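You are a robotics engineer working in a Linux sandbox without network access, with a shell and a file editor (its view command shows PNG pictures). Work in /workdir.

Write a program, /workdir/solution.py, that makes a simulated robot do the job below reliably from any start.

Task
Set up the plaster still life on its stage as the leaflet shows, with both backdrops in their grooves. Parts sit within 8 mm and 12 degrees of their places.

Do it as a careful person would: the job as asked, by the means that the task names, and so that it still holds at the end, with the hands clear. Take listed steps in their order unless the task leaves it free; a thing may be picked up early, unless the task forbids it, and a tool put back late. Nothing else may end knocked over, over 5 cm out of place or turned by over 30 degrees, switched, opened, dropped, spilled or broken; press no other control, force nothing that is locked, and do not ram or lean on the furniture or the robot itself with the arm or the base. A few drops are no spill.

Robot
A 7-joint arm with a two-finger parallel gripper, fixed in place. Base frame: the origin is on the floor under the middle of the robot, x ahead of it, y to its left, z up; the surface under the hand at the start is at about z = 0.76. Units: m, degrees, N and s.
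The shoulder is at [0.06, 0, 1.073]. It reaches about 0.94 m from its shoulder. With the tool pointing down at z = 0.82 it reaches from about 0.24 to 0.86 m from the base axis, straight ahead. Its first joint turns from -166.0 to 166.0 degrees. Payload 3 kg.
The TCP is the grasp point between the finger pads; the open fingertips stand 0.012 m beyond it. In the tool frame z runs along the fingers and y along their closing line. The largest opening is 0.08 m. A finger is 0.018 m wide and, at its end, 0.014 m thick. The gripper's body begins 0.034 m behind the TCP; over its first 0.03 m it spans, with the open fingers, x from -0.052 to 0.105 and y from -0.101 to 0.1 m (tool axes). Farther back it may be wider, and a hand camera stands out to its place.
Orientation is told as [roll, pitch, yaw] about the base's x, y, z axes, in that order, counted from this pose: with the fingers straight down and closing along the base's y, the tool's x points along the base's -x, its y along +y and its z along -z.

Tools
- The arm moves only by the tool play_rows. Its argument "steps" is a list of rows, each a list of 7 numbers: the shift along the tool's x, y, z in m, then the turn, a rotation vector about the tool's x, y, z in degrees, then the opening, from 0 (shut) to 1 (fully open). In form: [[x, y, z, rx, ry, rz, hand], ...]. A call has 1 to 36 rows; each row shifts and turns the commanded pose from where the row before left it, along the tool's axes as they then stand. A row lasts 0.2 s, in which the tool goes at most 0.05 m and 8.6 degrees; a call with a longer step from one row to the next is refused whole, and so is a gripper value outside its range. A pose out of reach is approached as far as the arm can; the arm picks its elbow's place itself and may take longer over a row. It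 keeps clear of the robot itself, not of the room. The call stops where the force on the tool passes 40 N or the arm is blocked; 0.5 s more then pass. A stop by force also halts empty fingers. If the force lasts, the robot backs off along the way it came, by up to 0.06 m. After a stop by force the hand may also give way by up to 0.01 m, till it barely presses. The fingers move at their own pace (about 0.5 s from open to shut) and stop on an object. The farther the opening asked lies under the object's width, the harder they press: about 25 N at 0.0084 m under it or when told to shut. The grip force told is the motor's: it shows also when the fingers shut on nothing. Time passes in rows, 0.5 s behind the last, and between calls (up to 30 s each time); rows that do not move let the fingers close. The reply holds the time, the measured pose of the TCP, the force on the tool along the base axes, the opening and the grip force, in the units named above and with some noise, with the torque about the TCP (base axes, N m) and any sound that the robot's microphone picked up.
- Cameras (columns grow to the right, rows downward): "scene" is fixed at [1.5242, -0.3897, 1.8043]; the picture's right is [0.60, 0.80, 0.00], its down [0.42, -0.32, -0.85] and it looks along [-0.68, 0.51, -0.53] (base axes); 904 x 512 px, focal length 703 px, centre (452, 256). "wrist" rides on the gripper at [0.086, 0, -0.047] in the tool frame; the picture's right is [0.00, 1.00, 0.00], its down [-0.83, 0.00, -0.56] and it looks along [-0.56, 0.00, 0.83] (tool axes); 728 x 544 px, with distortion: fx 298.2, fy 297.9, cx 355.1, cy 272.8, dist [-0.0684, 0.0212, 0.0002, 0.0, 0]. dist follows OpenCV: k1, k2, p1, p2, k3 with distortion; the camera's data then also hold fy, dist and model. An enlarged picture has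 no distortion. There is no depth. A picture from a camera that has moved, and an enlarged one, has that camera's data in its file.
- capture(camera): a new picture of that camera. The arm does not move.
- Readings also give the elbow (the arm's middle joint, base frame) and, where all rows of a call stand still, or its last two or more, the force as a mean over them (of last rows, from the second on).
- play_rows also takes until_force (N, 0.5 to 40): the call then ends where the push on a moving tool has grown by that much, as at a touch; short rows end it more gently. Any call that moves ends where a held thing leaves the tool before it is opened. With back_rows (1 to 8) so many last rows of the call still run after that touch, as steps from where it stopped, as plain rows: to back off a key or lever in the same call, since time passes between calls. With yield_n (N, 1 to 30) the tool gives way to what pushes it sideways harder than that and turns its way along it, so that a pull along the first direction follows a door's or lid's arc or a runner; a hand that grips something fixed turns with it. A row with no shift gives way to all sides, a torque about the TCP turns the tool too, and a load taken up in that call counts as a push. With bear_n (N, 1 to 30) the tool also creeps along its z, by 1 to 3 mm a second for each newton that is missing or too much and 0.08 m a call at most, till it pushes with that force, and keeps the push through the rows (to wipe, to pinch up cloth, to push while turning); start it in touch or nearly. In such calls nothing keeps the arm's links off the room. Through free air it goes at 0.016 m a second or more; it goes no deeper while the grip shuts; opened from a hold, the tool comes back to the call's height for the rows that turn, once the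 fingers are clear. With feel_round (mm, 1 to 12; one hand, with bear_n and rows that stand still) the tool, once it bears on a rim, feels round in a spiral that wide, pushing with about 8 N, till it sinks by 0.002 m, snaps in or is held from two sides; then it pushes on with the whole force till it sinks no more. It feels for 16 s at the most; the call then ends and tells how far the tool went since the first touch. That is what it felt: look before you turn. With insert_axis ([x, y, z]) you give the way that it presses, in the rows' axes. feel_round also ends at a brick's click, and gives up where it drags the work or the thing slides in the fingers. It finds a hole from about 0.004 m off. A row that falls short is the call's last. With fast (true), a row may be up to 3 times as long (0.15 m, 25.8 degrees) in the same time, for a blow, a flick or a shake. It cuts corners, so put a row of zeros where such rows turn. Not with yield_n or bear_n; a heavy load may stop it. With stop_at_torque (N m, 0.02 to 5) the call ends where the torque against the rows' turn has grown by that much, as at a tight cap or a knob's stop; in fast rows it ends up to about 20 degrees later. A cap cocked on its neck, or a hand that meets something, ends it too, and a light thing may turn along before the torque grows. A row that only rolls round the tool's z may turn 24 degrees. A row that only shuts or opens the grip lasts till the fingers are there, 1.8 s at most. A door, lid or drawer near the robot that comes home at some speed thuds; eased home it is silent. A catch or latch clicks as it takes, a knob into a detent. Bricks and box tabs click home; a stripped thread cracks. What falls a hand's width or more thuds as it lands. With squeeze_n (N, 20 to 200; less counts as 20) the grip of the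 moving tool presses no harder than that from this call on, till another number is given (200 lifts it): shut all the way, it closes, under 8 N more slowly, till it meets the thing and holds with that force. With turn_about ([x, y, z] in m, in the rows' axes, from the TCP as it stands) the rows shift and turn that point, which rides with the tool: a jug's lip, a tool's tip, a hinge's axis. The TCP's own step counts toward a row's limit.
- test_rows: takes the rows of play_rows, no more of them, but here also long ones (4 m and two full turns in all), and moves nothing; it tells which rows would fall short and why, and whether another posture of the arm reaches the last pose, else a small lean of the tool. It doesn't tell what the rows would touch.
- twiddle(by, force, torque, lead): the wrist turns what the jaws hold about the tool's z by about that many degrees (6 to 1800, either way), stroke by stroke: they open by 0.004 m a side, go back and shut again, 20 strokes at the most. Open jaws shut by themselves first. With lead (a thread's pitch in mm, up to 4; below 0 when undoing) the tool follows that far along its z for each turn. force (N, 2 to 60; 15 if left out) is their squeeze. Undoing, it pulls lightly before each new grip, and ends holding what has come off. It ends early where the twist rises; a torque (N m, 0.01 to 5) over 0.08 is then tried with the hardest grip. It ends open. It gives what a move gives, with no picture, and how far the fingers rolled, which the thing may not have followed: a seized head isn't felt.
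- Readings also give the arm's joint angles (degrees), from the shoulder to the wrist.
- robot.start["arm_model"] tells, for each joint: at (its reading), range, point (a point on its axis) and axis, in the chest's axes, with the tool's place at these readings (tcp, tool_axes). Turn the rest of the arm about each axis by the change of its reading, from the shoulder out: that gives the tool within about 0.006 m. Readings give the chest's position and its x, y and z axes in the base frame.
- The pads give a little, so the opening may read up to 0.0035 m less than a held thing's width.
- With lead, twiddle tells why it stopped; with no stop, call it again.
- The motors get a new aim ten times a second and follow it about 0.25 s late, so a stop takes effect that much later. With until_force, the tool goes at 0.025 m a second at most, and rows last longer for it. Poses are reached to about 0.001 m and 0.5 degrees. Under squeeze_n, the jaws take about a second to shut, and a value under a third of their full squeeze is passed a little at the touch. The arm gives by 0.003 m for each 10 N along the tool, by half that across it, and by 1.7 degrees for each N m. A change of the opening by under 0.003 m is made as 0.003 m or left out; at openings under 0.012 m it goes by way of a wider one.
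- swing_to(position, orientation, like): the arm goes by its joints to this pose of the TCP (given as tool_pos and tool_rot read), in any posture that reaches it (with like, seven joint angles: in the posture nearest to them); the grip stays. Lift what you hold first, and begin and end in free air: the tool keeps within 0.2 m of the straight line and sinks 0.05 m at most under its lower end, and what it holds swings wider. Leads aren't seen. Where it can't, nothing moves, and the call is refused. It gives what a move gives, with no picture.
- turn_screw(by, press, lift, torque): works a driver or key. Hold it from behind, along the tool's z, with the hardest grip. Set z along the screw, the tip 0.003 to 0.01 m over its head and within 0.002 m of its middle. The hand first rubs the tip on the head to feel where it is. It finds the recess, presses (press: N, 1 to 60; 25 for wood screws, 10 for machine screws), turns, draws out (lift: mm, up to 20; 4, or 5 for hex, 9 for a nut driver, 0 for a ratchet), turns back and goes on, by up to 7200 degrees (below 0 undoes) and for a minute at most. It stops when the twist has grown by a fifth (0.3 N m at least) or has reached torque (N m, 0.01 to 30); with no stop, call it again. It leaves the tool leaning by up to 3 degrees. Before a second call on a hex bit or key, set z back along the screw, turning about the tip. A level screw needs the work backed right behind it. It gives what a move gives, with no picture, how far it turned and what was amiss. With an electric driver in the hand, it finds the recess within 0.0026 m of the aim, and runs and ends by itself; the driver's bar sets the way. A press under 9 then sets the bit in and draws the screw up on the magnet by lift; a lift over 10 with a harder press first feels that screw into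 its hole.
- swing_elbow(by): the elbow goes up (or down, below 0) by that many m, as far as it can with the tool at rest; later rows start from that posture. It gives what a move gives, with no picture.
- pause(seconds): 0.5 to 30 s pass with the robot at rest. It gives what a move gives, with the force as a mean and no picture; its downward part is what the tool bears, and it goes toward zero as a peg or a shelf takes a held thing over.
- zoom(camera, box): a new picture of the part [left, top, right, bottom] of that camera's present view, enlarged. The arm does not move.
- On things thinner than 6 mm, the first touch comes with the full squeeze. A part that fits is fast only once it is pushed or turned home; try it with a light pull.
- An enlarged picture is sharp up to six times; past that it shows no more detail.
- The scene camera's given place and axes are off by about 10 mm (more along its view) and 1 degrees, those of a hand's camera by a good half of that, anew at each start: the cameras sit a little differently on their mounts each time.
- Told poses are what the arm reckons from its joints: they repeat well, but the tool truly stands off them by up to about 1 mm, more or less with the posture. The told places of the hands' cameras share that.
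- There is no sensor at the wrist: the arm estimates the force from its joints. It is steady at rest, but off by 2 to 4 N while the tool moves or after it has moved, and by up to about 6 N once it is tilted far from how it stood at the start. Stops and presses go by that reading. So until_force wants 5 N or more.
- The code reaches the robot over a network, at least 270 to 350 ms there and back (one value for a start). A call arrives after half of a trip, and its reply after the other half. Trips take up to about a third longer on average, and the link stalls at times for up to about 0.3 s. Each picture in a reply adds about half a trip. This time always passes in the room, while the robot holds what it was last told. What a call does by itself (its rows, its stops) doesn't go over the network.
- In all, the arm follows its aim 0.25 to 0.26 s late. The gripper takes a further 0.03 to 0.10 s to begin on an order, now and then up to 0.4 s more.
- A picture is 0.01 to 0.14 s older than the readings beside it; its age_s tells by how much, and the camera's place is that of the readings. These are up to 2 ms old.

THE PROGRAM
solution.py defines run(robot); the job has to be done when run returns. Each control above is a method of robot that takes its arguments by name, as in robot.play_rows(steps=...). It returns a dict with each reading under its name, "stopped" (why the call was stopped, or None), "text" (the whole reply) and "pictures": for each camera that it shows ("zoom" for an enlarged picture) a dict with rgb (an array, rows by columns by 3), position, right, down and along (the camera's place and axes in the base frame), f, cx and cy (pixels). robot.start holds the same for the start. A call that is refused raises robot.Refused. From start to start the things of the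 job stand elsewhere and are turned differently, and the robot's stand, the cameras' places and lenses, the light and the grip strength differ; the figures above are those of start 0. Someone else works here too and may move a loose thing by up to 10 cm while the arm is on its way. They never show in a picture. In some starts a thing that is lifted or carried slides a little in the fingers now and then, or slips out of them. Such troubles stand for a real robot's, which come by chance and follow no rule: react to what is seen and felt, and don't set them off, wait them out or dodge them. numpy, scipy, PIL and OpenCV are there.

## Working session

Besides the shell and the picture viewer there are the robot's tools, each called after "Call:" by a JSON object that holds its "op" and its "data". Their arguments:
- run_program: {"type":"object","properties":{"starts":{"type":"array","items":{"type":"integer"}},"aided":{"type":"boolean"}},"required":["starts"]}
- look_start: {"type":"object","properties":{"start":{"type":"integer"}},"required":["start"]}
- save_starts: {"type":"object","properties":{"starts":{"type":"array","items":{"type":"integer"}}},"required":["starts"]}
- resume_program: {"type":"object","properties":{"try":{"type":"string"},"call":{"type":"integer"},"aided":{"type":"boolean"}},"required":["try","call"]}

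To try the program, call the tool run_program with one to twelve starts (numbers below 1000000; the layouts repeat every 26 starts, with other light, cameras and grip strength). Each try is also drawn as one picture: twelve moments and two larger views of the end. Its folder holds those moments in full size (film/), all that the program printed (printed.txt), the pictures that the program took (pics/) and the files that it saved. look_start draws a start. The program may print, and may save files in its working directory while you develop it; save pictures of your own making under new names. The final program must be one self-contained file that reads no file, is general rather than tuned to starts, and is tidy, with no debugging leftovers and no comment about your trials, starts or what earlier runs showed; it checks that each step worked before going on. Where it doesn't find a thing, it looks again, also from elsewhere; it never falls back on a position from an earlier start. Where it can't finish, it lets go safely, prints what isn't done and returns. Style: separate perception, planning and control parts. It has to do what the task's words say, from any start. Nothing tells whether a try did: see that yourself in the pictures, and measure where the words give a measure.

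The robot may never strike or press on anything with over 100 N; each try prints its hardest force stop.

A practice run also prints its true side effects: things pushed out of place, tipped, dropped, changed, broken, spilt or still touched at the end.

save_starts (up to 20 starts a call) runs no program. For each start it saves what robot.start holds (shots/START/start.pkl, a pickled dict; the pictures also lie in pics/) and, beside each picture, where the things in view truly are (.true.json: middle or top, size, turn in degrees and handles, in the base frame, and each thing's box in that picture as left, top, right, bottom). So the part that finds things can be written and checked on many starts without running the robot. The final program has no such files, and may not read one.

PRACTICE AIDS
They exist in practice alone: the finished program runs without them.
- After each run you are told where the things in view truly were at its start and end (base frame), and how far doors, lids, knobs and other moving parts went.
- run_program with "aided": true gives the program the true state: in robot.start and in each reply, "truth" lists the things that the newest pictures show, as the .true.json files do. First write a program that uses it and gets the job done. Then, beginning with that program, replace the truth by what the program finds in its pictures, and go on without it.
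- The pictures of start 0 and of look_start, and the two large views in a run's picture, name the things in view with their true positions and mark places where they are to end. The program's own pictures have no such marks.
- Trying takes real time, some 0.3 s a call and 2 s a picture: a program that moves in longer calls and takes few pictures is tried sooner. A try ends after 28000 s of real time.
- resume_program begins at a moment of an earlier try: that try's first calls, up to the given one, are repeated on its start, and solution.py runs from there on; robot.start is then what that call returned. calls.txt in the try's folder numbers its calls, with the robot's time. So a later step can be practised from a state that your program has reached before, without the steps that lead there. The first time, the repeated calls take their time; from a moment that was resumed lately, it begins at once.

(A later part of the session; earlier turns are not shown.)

View /workdir/dev/hand.png

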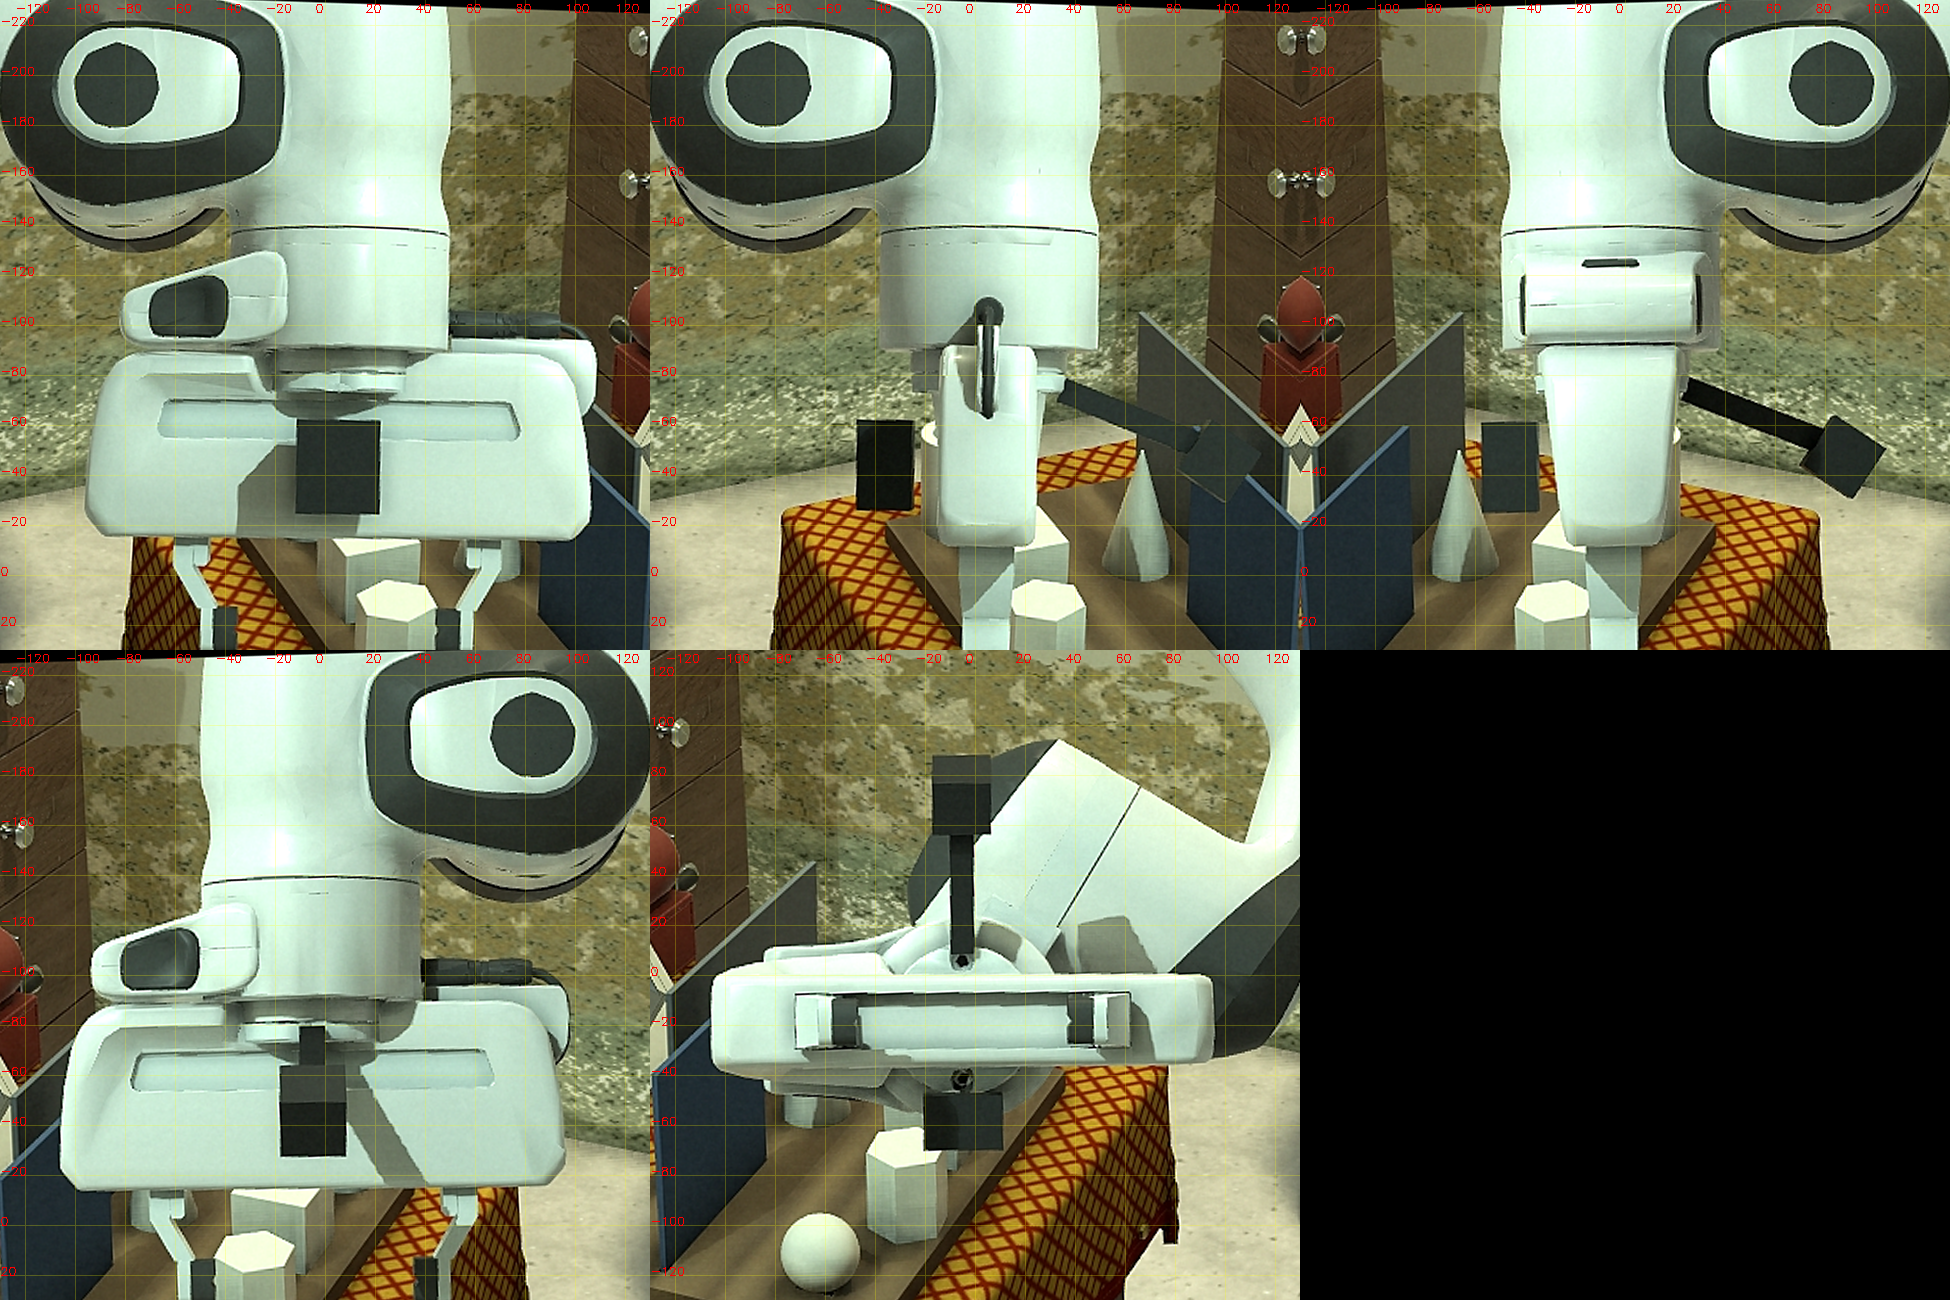

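```bash
cd /workdir && df -h . | tail -1 && mkdir -p src && cat > src/10_geometry.py <<'EOF'


# ======================================================================================
# Geometry
# ======================================================================================

UP = np.array([0.0, 0.0, 1.0])
EX, EY, EZ = np.eye(3)


def unit(v):
    v = np.asarray(v, float)
    return v / np.maximum(np.linalg.norm(v, axis=-1, keepdims=True), 1e-12)


def turn(axis, degrees):
    """Rotation matrix (or a stack of them) about an axis."""
    angle = np.radians(np.asarray(degrees, float))[..., None]
    return Rotation.from_rotvec(unit(axis) * angle).as_matrix()


def pose(rotation=None, position=(0.0, 0.0, 0.0)):
    """4 x 4 pose (or a stack of them)."""
    rotation = np.eye(3) if rotation is None else np.asarray(rotation, float)
    position = np.asarray(position, float)
    T = np.zeros(np.broadcast_shapes(rotation.shape[:-2], position.shape[:-1]) + (4, 4))
    T[..., :3, :3], T[..., :3, 3], T[..., 3, 3] = rotation, position, 1.0
    return T


def flat_pose(x, y, z, yaw=0.0):
    return pose(turn(UP, yaw), (x, y, z))


def inverse(T):
    Rt = np.swapaxes(T[..., :3, :3], -1, -2)
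    return pose(Rt, -(Rt @ T[..., :3, 3:])[..., 0])


def apply(T, points):
    """Points (n, 3), or one point, carried by a pose or by each of a stack of poses."""
    points = np.asarray(points, float)
    if points.ndim == 1:
        return T[..., :3, :3] @ points + T[..., :3, 3]
    return points @ np.swapaxes(T[..., :3, :3], -1, -2) + T[..., None, :3, 3]


def shifted(T, shift):
    """The pose moved by a vector given in base axes."""
    return pose(T[..., :3, :3], T[..., :3, 3] + shift)


def nudge(six):
    """Small pose from a shift and a rotation vector."""
    return pose(Rotation.from_rotvec(six[3:]).as_matrix(), six[:3])


def yaw_of(T):
    return np.degrees(np.arctan2(T[..., 1, 0], T[..., 0, 0]))


def wrapped(degrees, period=360.0):
    return (degrees + period / 2) % period - period / 2


def angle_between(a, b):
    return np.degrees(np.arccos(np.clip(np.sum(unit(a) * unit(b), -1), -1, 1)))


def pose_gap(A, B):
    """Distance (m) and angle (degrees) between two poses."""
    cos = (np.sum(A[..., :3, :3] * B[..., :3, :3], (-1, -2)) - 1) / 2
    return (np.linalg.norm(A[..., :3, 3] - B[..., :3, 3], axis=-1),
            np.degrees(np.arccos(np.clip(cos, -1, 1))))


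def between(A, B, step, step_degrees):
    """Poses on the straight way from A (left out) to B, no farther apart than the steps."""
    distance, angle = pose_gap(A, B)
    n = max(1, int(np.ceil(max(distance / step, angle / step_degrees))))
    share = np.arange(1, n + 1)[:, None] / n
    spin = Rotation.from_matrix(A[:3, :3].T @ B[:3, :3]).as_rotvec()
    return pose(A[:3, :3] @ Rotation.from_rotvec(share * spin).as_matrix(),
                A[:3, 3] + share * (B[:3, 3] - A[:3, 3]))


def axes_from_z(z, x_hint):
    """Rotation with this z axis and its x axis as near to the hint as can be."""
    z = unit(z)
    y = unit(np.cross(z, x_hint))
    return np.stack([np.cross(y, z), y, np.broadcast_to(z, y.shape)], -1)


def ring(radius, z, n):
    a = np.arange(n) * 2 * np.pi / n
    return np.stack([radius * np.cos(a), radius * np.sin(a), np.full(n, z)], -1)


def grid(*ranges):
    """All combinations of the given values, one to a row."""
    return np.stack(np.meshgrid(*ranges, indexing="ij"), -1).reshape(-1, len(ranges)).astype(float)
EOF
cat > src/40_kinematics.py <<'EOF'


# ======================================================================================
# Planning: the arm's kinematics
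# ======================================================================================

class Kinematics:
    """Forward and inverse kinematics of the arm, for many poses at once."""

    def __init__(self, start):
        model = start["arm_model"]
        chest = pose(np.array(start["chest axes"]).T, start["chest position"])
        self.at = np.array(model["at"])
        self.low, self.high = np.array(model["range"]).T
        self.points = apply(chest, model["point"])
        self.axes = unit(np.array(model["axis"]) @ chest[:3, :3].T)
        tool_axes = Rotation.from_matrix(np.array(model["tool_axes"]).T).as_matrix()
        self.tool = chest @ pose(tool_axes, model["tcp"])
        self.shoulder = self.points[1]
        self.cross = np.array([np.cross(np.eye(3), a) for a in self.axes])

    def forward(self, q):
        """Tool poses, joint points and joint axes for joint angles (n, 7)."""
        angle = np.radians(np.atleast_2d(q) - self.at)
        R, p = np.tile(np.eye(3), (len(angle), 1, 1)), np.zeros((len(angle), 3))
        points, axes = [], []
        for i, K in enumerate(self.cross):
            points.append(R @ self.points[i] + p)
            axes.append(R @ self.axes[i])
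            sin, cos = np.sin(angle[:, i, None, None]), np.cos(angle[:, i, None, None])
            R = R @ (np.eye(3) + sin * K + (1 - cos) * (K @ K))
            p = points[-1] - R @ self.points[i]
        return pose(R, p) @ self.tool, np.stack(points, 1), np.stack(axes, 1)

    def _first_guess(self, T):
        out = T[:, :3, 3] - 0.2 * T[:, :3, 2] - self.shoulder
        q = np.tile([0.0, 20.0, 0.0, 100.0, 0.0, 60.0, 0.0], (len(T), 1))
        q[:, 0] = np.degrees(np.arctan2(out[:, 1], out[:, 0]))
        rest = np.swapaxes(self.forward(q)[0][:, :3, :3], 1, 2) @ T[:, :3, :3]
        q[:, 6] = np.degrees(np.arctan2(rest[:, 1, 0] - rest[:, 0, 1], rest[:, 0, 0] + rest[:, 1, 1]))
        return q

    def solve(self, T, guess=None):
        """Elbow-up joint angles for the poses, and the degrees to spare at the tightest joint.

        The spare is negative where a pose is out of reach."""
        T = T.reshape(-1, 4, 4)
        q = self._first_guess(T) if guess is None else np.array(np.broadcast_to(guess, (len(T), 7)))
        low, high = self.low.copy(), self.high
        low[3] = STRETCHED_ELBOW
        for step in range(24):
            now, points, axes = self.forward(q)
            spin = Rotation.from_matrix(T[:, :3, :3] @ np.swapaxes(now[:, :3, :3], 1, 2)).as_rotvec()
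            error = np.hstack([T[:, :3, 3] - now[:, :3, 3], 0.3 * spin])[..., None]
            Jt = np.concatenate([np.cross(axes, now[:, None, :3, 3] - points), 0.3 * axes], 2)
            J = np.swapaxes(Jt, 1, 2)
            wish = np.zeros((len(T), 7, 1))
            if step < 16:
                wish[:, 2, 0] = -0.5 * np.radians(q[:, 2])
            dq = wish + Jt @ np.linalg.solve(J @ Jt + 2e-4 * np.eye(6), error - J @ wish)
            dq = np.degrees(dq[..., 0])
            q += dq * np.minimum(1, 25 / np.maximum(np.abs(dq).max(1, keepdims=True), 1e-9))
            q[:, :6] = np.clip(q[:, :6], low[:6], high[:6])
        middle = (low[6] + high[6]) / 2
        if guess is None:
            q[:, 6] = middle + wrapped(q[:, 6] - middle)
        spare = np.minimum(q - low, high - q).min(1)
        miss = np.linalg.norm(error[..., 0], axis=1)
        return q, np.where(miss < 0.001, spare, -1000 * miss)
EOF
cat > dev/head.py <<'EOF'
import numpy as np, cv2, time, pickle, json
from scipy.spatial.transform import Rotation
STRETCHED_ELBOW=32.0
EOF
cat dev/head.py src/10_geometry.py src/40_kinematics.py > dev/k.py
cd dev && python3 - <<'EOF'
from k import *
d=pickle.load(open('../shots/0/start.pkl','rb'))
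K=Kinematics(d)
R0=np.diag([-1.,1,-1])
for q,p,r in [([17.2,-2.8,27.4,131.9,-34.7,45.6,92.6],[0.4749,0.3385,1.0268],[0.2,-27.3,-24.3]),([-48.4,-57.9,99.2,132.5,-78.9,62.4,-31.2],[0.4989,0.3287,1.1076],[179.5,62.4,-24.9]),([39.3,-2.4,5.5,131.7,-36.3,46.1,-176.2],[0.4752,0.339,1.0266],[27.5,0.2,-114.3])]:
    T=pose(Rotation.from_euler('xyz',r,degrees=True).as_matrix()@R0,p)
    print(pose_gap(K.forward(q)[0][0],T), K.solve(T))
t=time.time()
rs=np.arange(0.7,1.0,0.0005)
for tilt in (0,15,30,45,60):
    T=pose(turn(EY,-tilt)@R0,np.stack([rs,rs*0,rs*0+.82],1))
    q,s=K.solve(T); print(tilt,rs[s>0].max(),rs[s>8].max(),q[s>8][-1].round())
print(time.time()-t)
# camera mount
for s in (0,1,2,3,4):
    d=pickle.load(open(f'../shots/{s}/start.pkl','rb')); w=d['pictures']['wrist']
    T=pose(Rotation.from_euler('xyz',d['tool_rot'],degrees=True).as_matrix()@R0,d['tool_pos'])
    C=pose(np.stack([w['right'],w['down'],w['along']],1),w['position'])
    M=inverse(T)@C; print(M[:3,3].round(4),M[:3,2].round(4),M[:3,0].round(4),w['f'],w['fy'],w['cx'],w['cy'],w['dist'])
EOF
```

```text
/dev/vda        252G  1.5G   80G   2% /
(np.float64(0.00026875609642752025), np.float64(0.07634008371626852)) (array([[ 4.49135235e+01, -2.50664545e+00, -1.14470632e-01,
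         1.31827727e+02, -3.63068060e+01,  4.61985907e+01,
         9.36159795e+01]]), array([25.3840205]))
(np.float64(0.00034040511411493127), np.float64(0.08042476197586537)) (array([[  59.84349171,   14.66196522,   -0.46805773,  133.29621714,
        -110.33690905,  109.86862186,  -34.3472778 ]]), array([40.70378286]))
(np.float64(0.0006371733518611238), np.float64(0.08507471008448007)) (array([[ 4.49795536e+01, -2.38433754e+00, -1.15264678e-01,
         1.31729133e+02, -3.65920835e+01,  4.62449122e+01,
        -1.76026829e+02]]), array([32.97317069]))
0 0.8649999999999818 0.8609999999999822 [-0. 72. -0. 40. -0. 68. -0.]
15 0.9129999999999765 0.9089999999999769 [-0. 74. -0. 40.  0. 51. -0.]
30 0.9484999999999726 0.9439999999999731 [-0. 77.  0. 41.  0. 32. -0.]
45 0.9664999999999706 0.962499999999971 [-0. 82.  0. 40.  0. 13. -0.]
60 0.9649999999999708 0.9609999999999712 [-0. 86.  0. 40. -0. -7. -0.]
0.5652060508728027
[ 0.086   0.0016 -0.0448] [-5.637e-01 -8.000e-04  8.260e-01] [-2.e-04  1.e+00  8.e-04] 298.2 297.9 355.1 272.8 [-0.0684  0.0212  0.0002  0.      0.    ]
[ 0.0848 -0.0013 -0.045 ] [-5.606e-01  2.000e-04  8.281e-01] [ 3.e-04  1.e+00 -1.e-04] 298.2 297.9 355.1 272.8 [-0.0684  0.0212  0.0002  0.      0.    ]
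[ 0.085  -0.0012 -0.0457] [-0.5634  0.001   0.8262] [-5.0e-04  1.0e+00 -1.6e-03] 298.2 297.9 355.1 272.8 [-0.0684  0.0212  0.0002  0.      0.    ]
[ 0.0849 -0.0008 -0.0455] [-0.5628  0.0009  0.8266] [ 1.e-03  1.e+00 -5.e-04] 298.2 297.9 355.1 272.8 [-0.0684  0.0212  0.0002  0.      0.    ]
[ 0.0845  0.0012 -0.0447] [-0.5628 -0.0012  0.8266] [-1.2e-03  1.0e+00  6.0e-04] 298.2 297.9 355.1 272.8 [-0.0684  0.0212  0.0002  0.      0.    ]
```

```bash
cd /workdir && cat > dev/collect.py <<'EOF'
R0=np.diag([-1.,1,-1])
def tool_pose(r): return pose(Rotation.from_euler('xyz',r['tool_rot'],degrees=True).as_matrix()@R0,r['tool_pos'])
def cam_pose(w): return pose(Rotation.from_matrix(np.stack([w['right'],w['down'],w['along']],1)).as_matrix(),w['position'])
class A:
    def __init__(s,robot):
        s.r=robot; s.K=Kinematics(robot.start); s.take(robot.start); s.g=1.0
        s.mount=inverse(s.T)@cam_pose(robot.start['pictures']['wrist']); s.log=[]
    def take(s,rep):
        s.rep=rep; s.T=tool_pose(rep); s.q=np.array(rep['joint angles']); return rep
    def follow(s,poses,**kw):
        rows=[]; last=s.T
        for P in poses:
            D=inverse(last)@P; last=P
            rows.append([*map(float,D[:3,3]),*map(float,Rotation.from_matrix(D[:3,:3]).as_rotvec(degrees=True)),s.g])
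        for i in range(0,len(rows),36):
            rep=s.take(s.r.play_rows(steps=rows[i:i+36],**kw))
            if rep['stopped']: print('STOP',rep['stopped']); break
        return rep
    def go(s,T,q):
        u=np.linspace(0,1,200)[:,None]
        P=s.K.forward(s.q+u*(q-s.q))[0]
        ref=between(s.T,T,1,360)
        P[:,:3,3]=s.T[:3,3]+u*(T[:3,3]-s.T[:3,3])
        out=[];last=s.T
        for i in range(1,200):
            d,a=pose_gap(last,P[i])
            if d>0.04 or a>7: out.append(P[i]); last=P[i]
        out+=list(between(last,T,0.04,7))
        s.follow(out)
        print('go',np.round(pose_gap(s.T,T),4),'plan',q.round(),'got',s.q.round())
    def view(s,target,direction,dist,roll=None):
        d=unit(direction); c=target-d*dist
        rolls=np.arange(0,360,15.)
        C=[]
        for pitch in (0,-12,-22):
            C.append(pose(turn(d,rolls)@axes_from_z(d,EX)@turn(EX,pitch),c))
        T=np.concatenate(C)@inverse(s.mount)
        q,sp=s.K.solve(T)
        cost=np.abs(q-s.q)@np.array([1,1,1,1,1,1,.5])+1e4*(sp<10)+1e4*(T[:,2,3]<1.06)
        if roll is not None: cost+=5*np.abs(q[:,6]-roll)
        i=np.argmin(cost)
        if cost[i]>1e4: print('no view'); return False
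        s.go(T[i],q[i]); return True
    def zoom(s,target,radius,tag):
        C=s.T@s.mount; p=apply(inverse(C),target); u=np.array([355.1,272.8])+298*p[:2]/p[2]; w=298*radius/p[2]
        box=[max(0,u[0]-w*1.33),max(0,u[1]-w),min(728,u[0]+w*1.33),min(544,u[1]+w)]
        r=s.r.zoom(camera='wrist',box=[int(b) for b in box]); s.keep(tag,r,'zoom')
    def keep(s,tag,r,k):
        p=dict(r['pictures'][k]); p['rgb']=cv2.imencode('.png',p['rgb'])[1]
        s.log.append((tag,p,s.T,s.q,r.get('truth')))
def run(robot):
    t0=time.time()
    a=A(robot); th={t['name']:t for t in robot.start['truth']}
    up=shifted(a.T,[0,0,max(0,1.12-a.T[2,3])]); a.follow(between(a.T,up,.04,7))
    for az in (75,30):
        d=np.array([np.cos(np.radians(az)),np.sin(np.radians(az)),0])
        a.view(d*0.62+[0,0,.76],d*0.25-UP,0.66,roll=0)
        r=robot.capture(camera='wrist'); a.keep('over',r,'wrist'); th.update({t['name']:t for t in r['truth']})
    S=np.array(th['still-life stage']['centre'])+[0,0,.009]
    out=unit((S-a.K.shoulder)*[1,1,0]); side=np.cross(UP,out)
    for o,sd,dist,roll in [(.9,0,.5,0),(.55,.35,.45,70),(.5,-.35,.48,-80),(.15,0,.41,-170),(.3,.4,.44,-150)]:
        if a.view(S,out*o+side*sd-UP,dist,roll): a.zoom(S,0.16,'stage')
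    W=th['wide backdrop']; B=apply(flat_pose(*W['centre'][:2],0.78,W['yaw']),[0.045,-0.09,0])
    out=turn(UP,W['yaw'])@EY; side=np.cross(UP,out)
    for o,sd,dist in [(-.15,0,.43),(.0,.6,.48),(.35,.3,.46),(.35,-.3,.46),(.0,-.6,.48)]:
        if a.view(B,out*o+side*sd-UP,dist): a.zoom(B,0.27,'board')
    pickle.dump((a.log,th),open('views.pkl','wb'))
    print('real',time.time()-t0)
EOF
cat dev/head.py src/10_geometry.py src/40_kinematics.py dev/collect.py > solution.py
```

```text
(no output)
```

Call:
{"op": "run_program", "data": {"starts": [7], "aided": true}}

```text
start 7: the program ran to its end; ended at 48 s after 25 calls; force stops 0; side effects: none; picture: runs/006_start7/film.png
truly, at the start (base frame, m): still-life stage middle [0.54, 0.624, 0.769], turned 9.0 degrees; wide backdrop middle [0.124, 0.689, 0.834], turned -4.0 degrees; narrow backdrop middle [0.244, 0.642, 0.834], turned -4.0 degrees; plaster cube middle [0.059, 0.631, 0.8], turned 113.0 degrees; plaster tube middle [0.312, 0.724, 0.796], turned 68.0 degrees; plaster cone middle [0.008, 0.494, 0.806], turned 100.0 degrees; plaster ball middle [0.274, 0.54, 0.798], turned -91.0 degrees; plaster prism middle [0.193, 0.528, 0.802], turned 60.0 degrees; cast board middle [0.163, 0.609, 0.768], turned -4.0 degrees
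truly, at the end (base frame, m): still-life stage middle [0.54, 0.624, 0.769], turned 9.0 degrees; wide backdrop middle [0.124, 0.689, 0.834], turned -4.0 degrees; narrow backdrop middle [0.244, 0.642, 0.834], turned -4.0 degrees; plaster cube middle [0.059, 0.631, 0.8], turned 113.0 degrees; plaster tube middle [0.312, 0.724, 0.796], turned 68.0 degrees; plaster cone middle [0.008, 0.494, 0.806], turned 100.0 degrees; plaster ball middle [0.274, 0.54, 0.798], turned -91.0 degrees; plaster prism middle [0.193, 0.528, 0.802], turned 60.0 degrees; cast board middle [0.163, 0.609, 0.768], turned -4.0 degrees; sharpener crank middle [-0.087, 0.85, 0.811], turned to 0.0 degrees (shut 0.0, open 360.0); shavings tray middle [0.001, 0.85, 0.783], turned 0.0 degrees
truly, parts that move: sharpener crank turns from 0 (shut) to 360 (open) degrees: 0 at the start, 0 to 0 on the way, 0 at the end
go [0.0014 0.2527] plan [ 81.   1.  -0.  74.  -0. 103.   6.] got [ 79.   1.   2.  74.   0. 103.   6.]
go [0.0021 0.2862] plan [ 33.  -1.   0.  78.   1. 112.   4.] got [ 59.  -2. -25.  78.   0. 112.   4.]
go [0.0009 0.407 ] plan [ 52.  -6.   0. 121.   0.  57.  -0.] got [ 65.  -6. -13. 121.  -2.  58.   1.]
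go [0.0004 0.2531] plan [ 29.   2.   0. 125.  59.  46.  63.] got [ 50.   2. -22. 125.  60.  47.  62.]
go [0.0016 0.5151] plan [ 77.  -2.  -0. 125. -55.  47. -80.] got [ 68.  -2.   8. 125. -55.  47. -80.]
go [0.0012 0.4886] plan [  54.    8.   -0.  109.   -3.   43. -169.] got [  60.    8.   -6.  108.   -1.   43. -170.]
go [0.0008 0.2843] plan [  43.    4.    0.  112.   22.   44. -149.] got [  52.    4.  -10.  112.   22.   44. -149.]
go [0.0017 0.3919] plan [  79.   -1.    0.  113.    4.   54. -193.] got [  68.   -2.   11.  114.    4.   54. -193.]
go [0.0008 0.3856] plan [  62.    2.    0.  111.   12.   51. -149.] got [  58.    2.    4.  111.   11.   51. -149.]
go [2.000e-04 2.523e-01] plan [ 69.  -7.   0. 113.  12.  68. -58.] got [ 58.  -7.  10. 113.  14.  68. -59.]
go [0.001  0.2816] plan [ 82. -10.   0. 120.  14.  71.  48.] got [ 61. -11.  19. 120.  17.  71.  45.]
go [0.0006 0.3609] plan [ 95.   3.   0. 105.   2.  65. 107.] got [ 66.   4.  30. 105.  -0.  65. 109.]
real 64.4824948310852
```

```bash
cd /workdir && cat > dev/sheet.py <<'EOF'
import sys, cv2, numpy as np
def sheet(ims,out,cols=4,w=480,labels=None):
    h=int(w*544/728); o=[]
    for i,im in enumerate(ims):
        s=min(w/im.shape[1],h/im.shape[0]); r=cv2.resize(im,None,fx=s,fy=s,interpolation=cv2.INTER_AREA)
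        c=np.zeros((h,w,3),np.uint8); c[:r.shape[0],:r.shape[1]]=r[:h,:w] if r.ndim==3 else r[:h,:w,None]
        if labels: cv2.putText(c,str(labels[i]),(4,18),0,.6,(0,255,255),2)
        o.append(c)
    while len(o)%cols: o.append(o[0]*0)
    cv2.imwrite(out,np.vstack([np.hstack(o[i:i+cols]) for i in range(0,len(o),cols)]))
if __name__=='__main__':
    fs=sys.argv[3:]
    sheet([cv2.imread(f) for f in fs],'/workdir/dev/s.png',int(sys.argv[1]),int(sys.argv[2]),[f.split('/')[-1][:-4] for f in fs])
EOF
python3 dev/sheet.py 4 480 $(ls runs/006_start7/pics/*.png | tail -12)
```

```text
(no output)
```

View /workdir/dev/s.png

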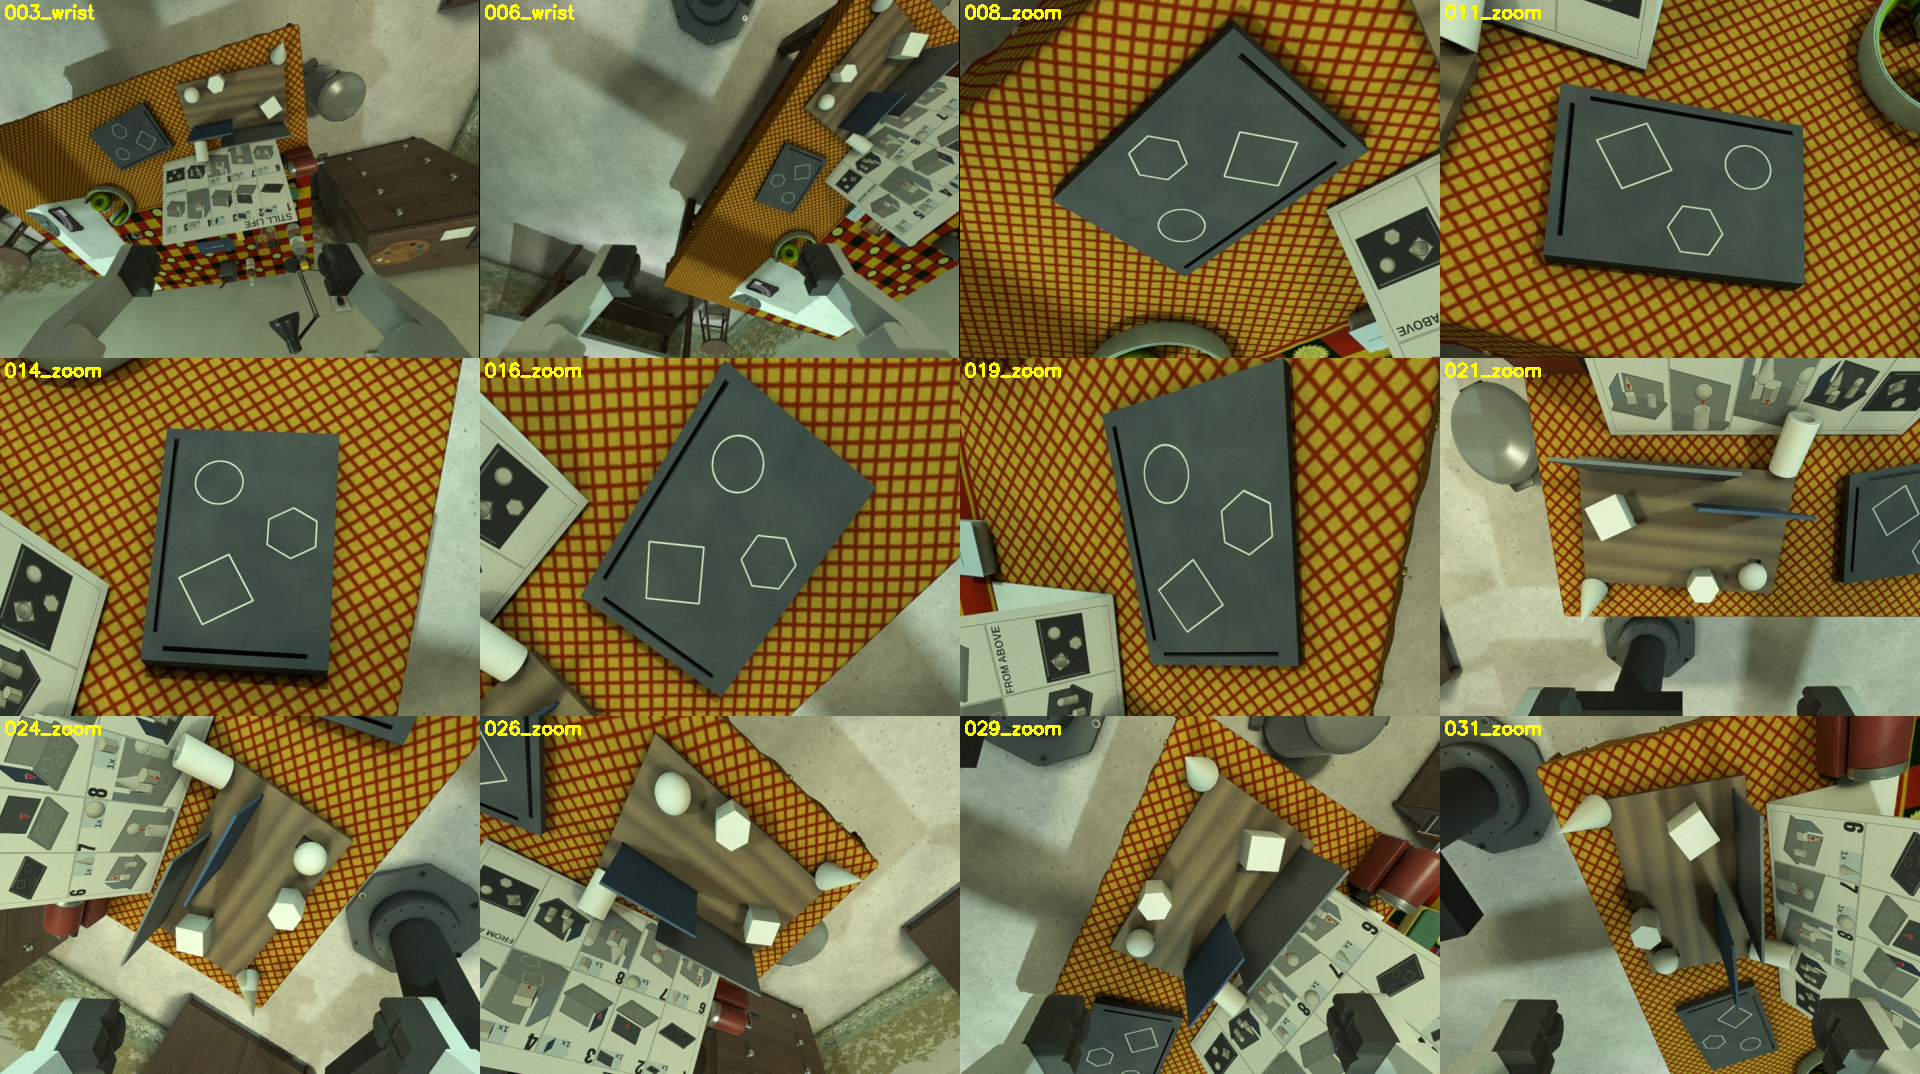

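```bash
cd /workdir && sed -i "s/^        print('go'.*$//" dev/collect.py && cat dev/head.py src/10_geometry.py src/40_kinematics.py dev/collect.py > solution.py
```

```text
(no output)
```

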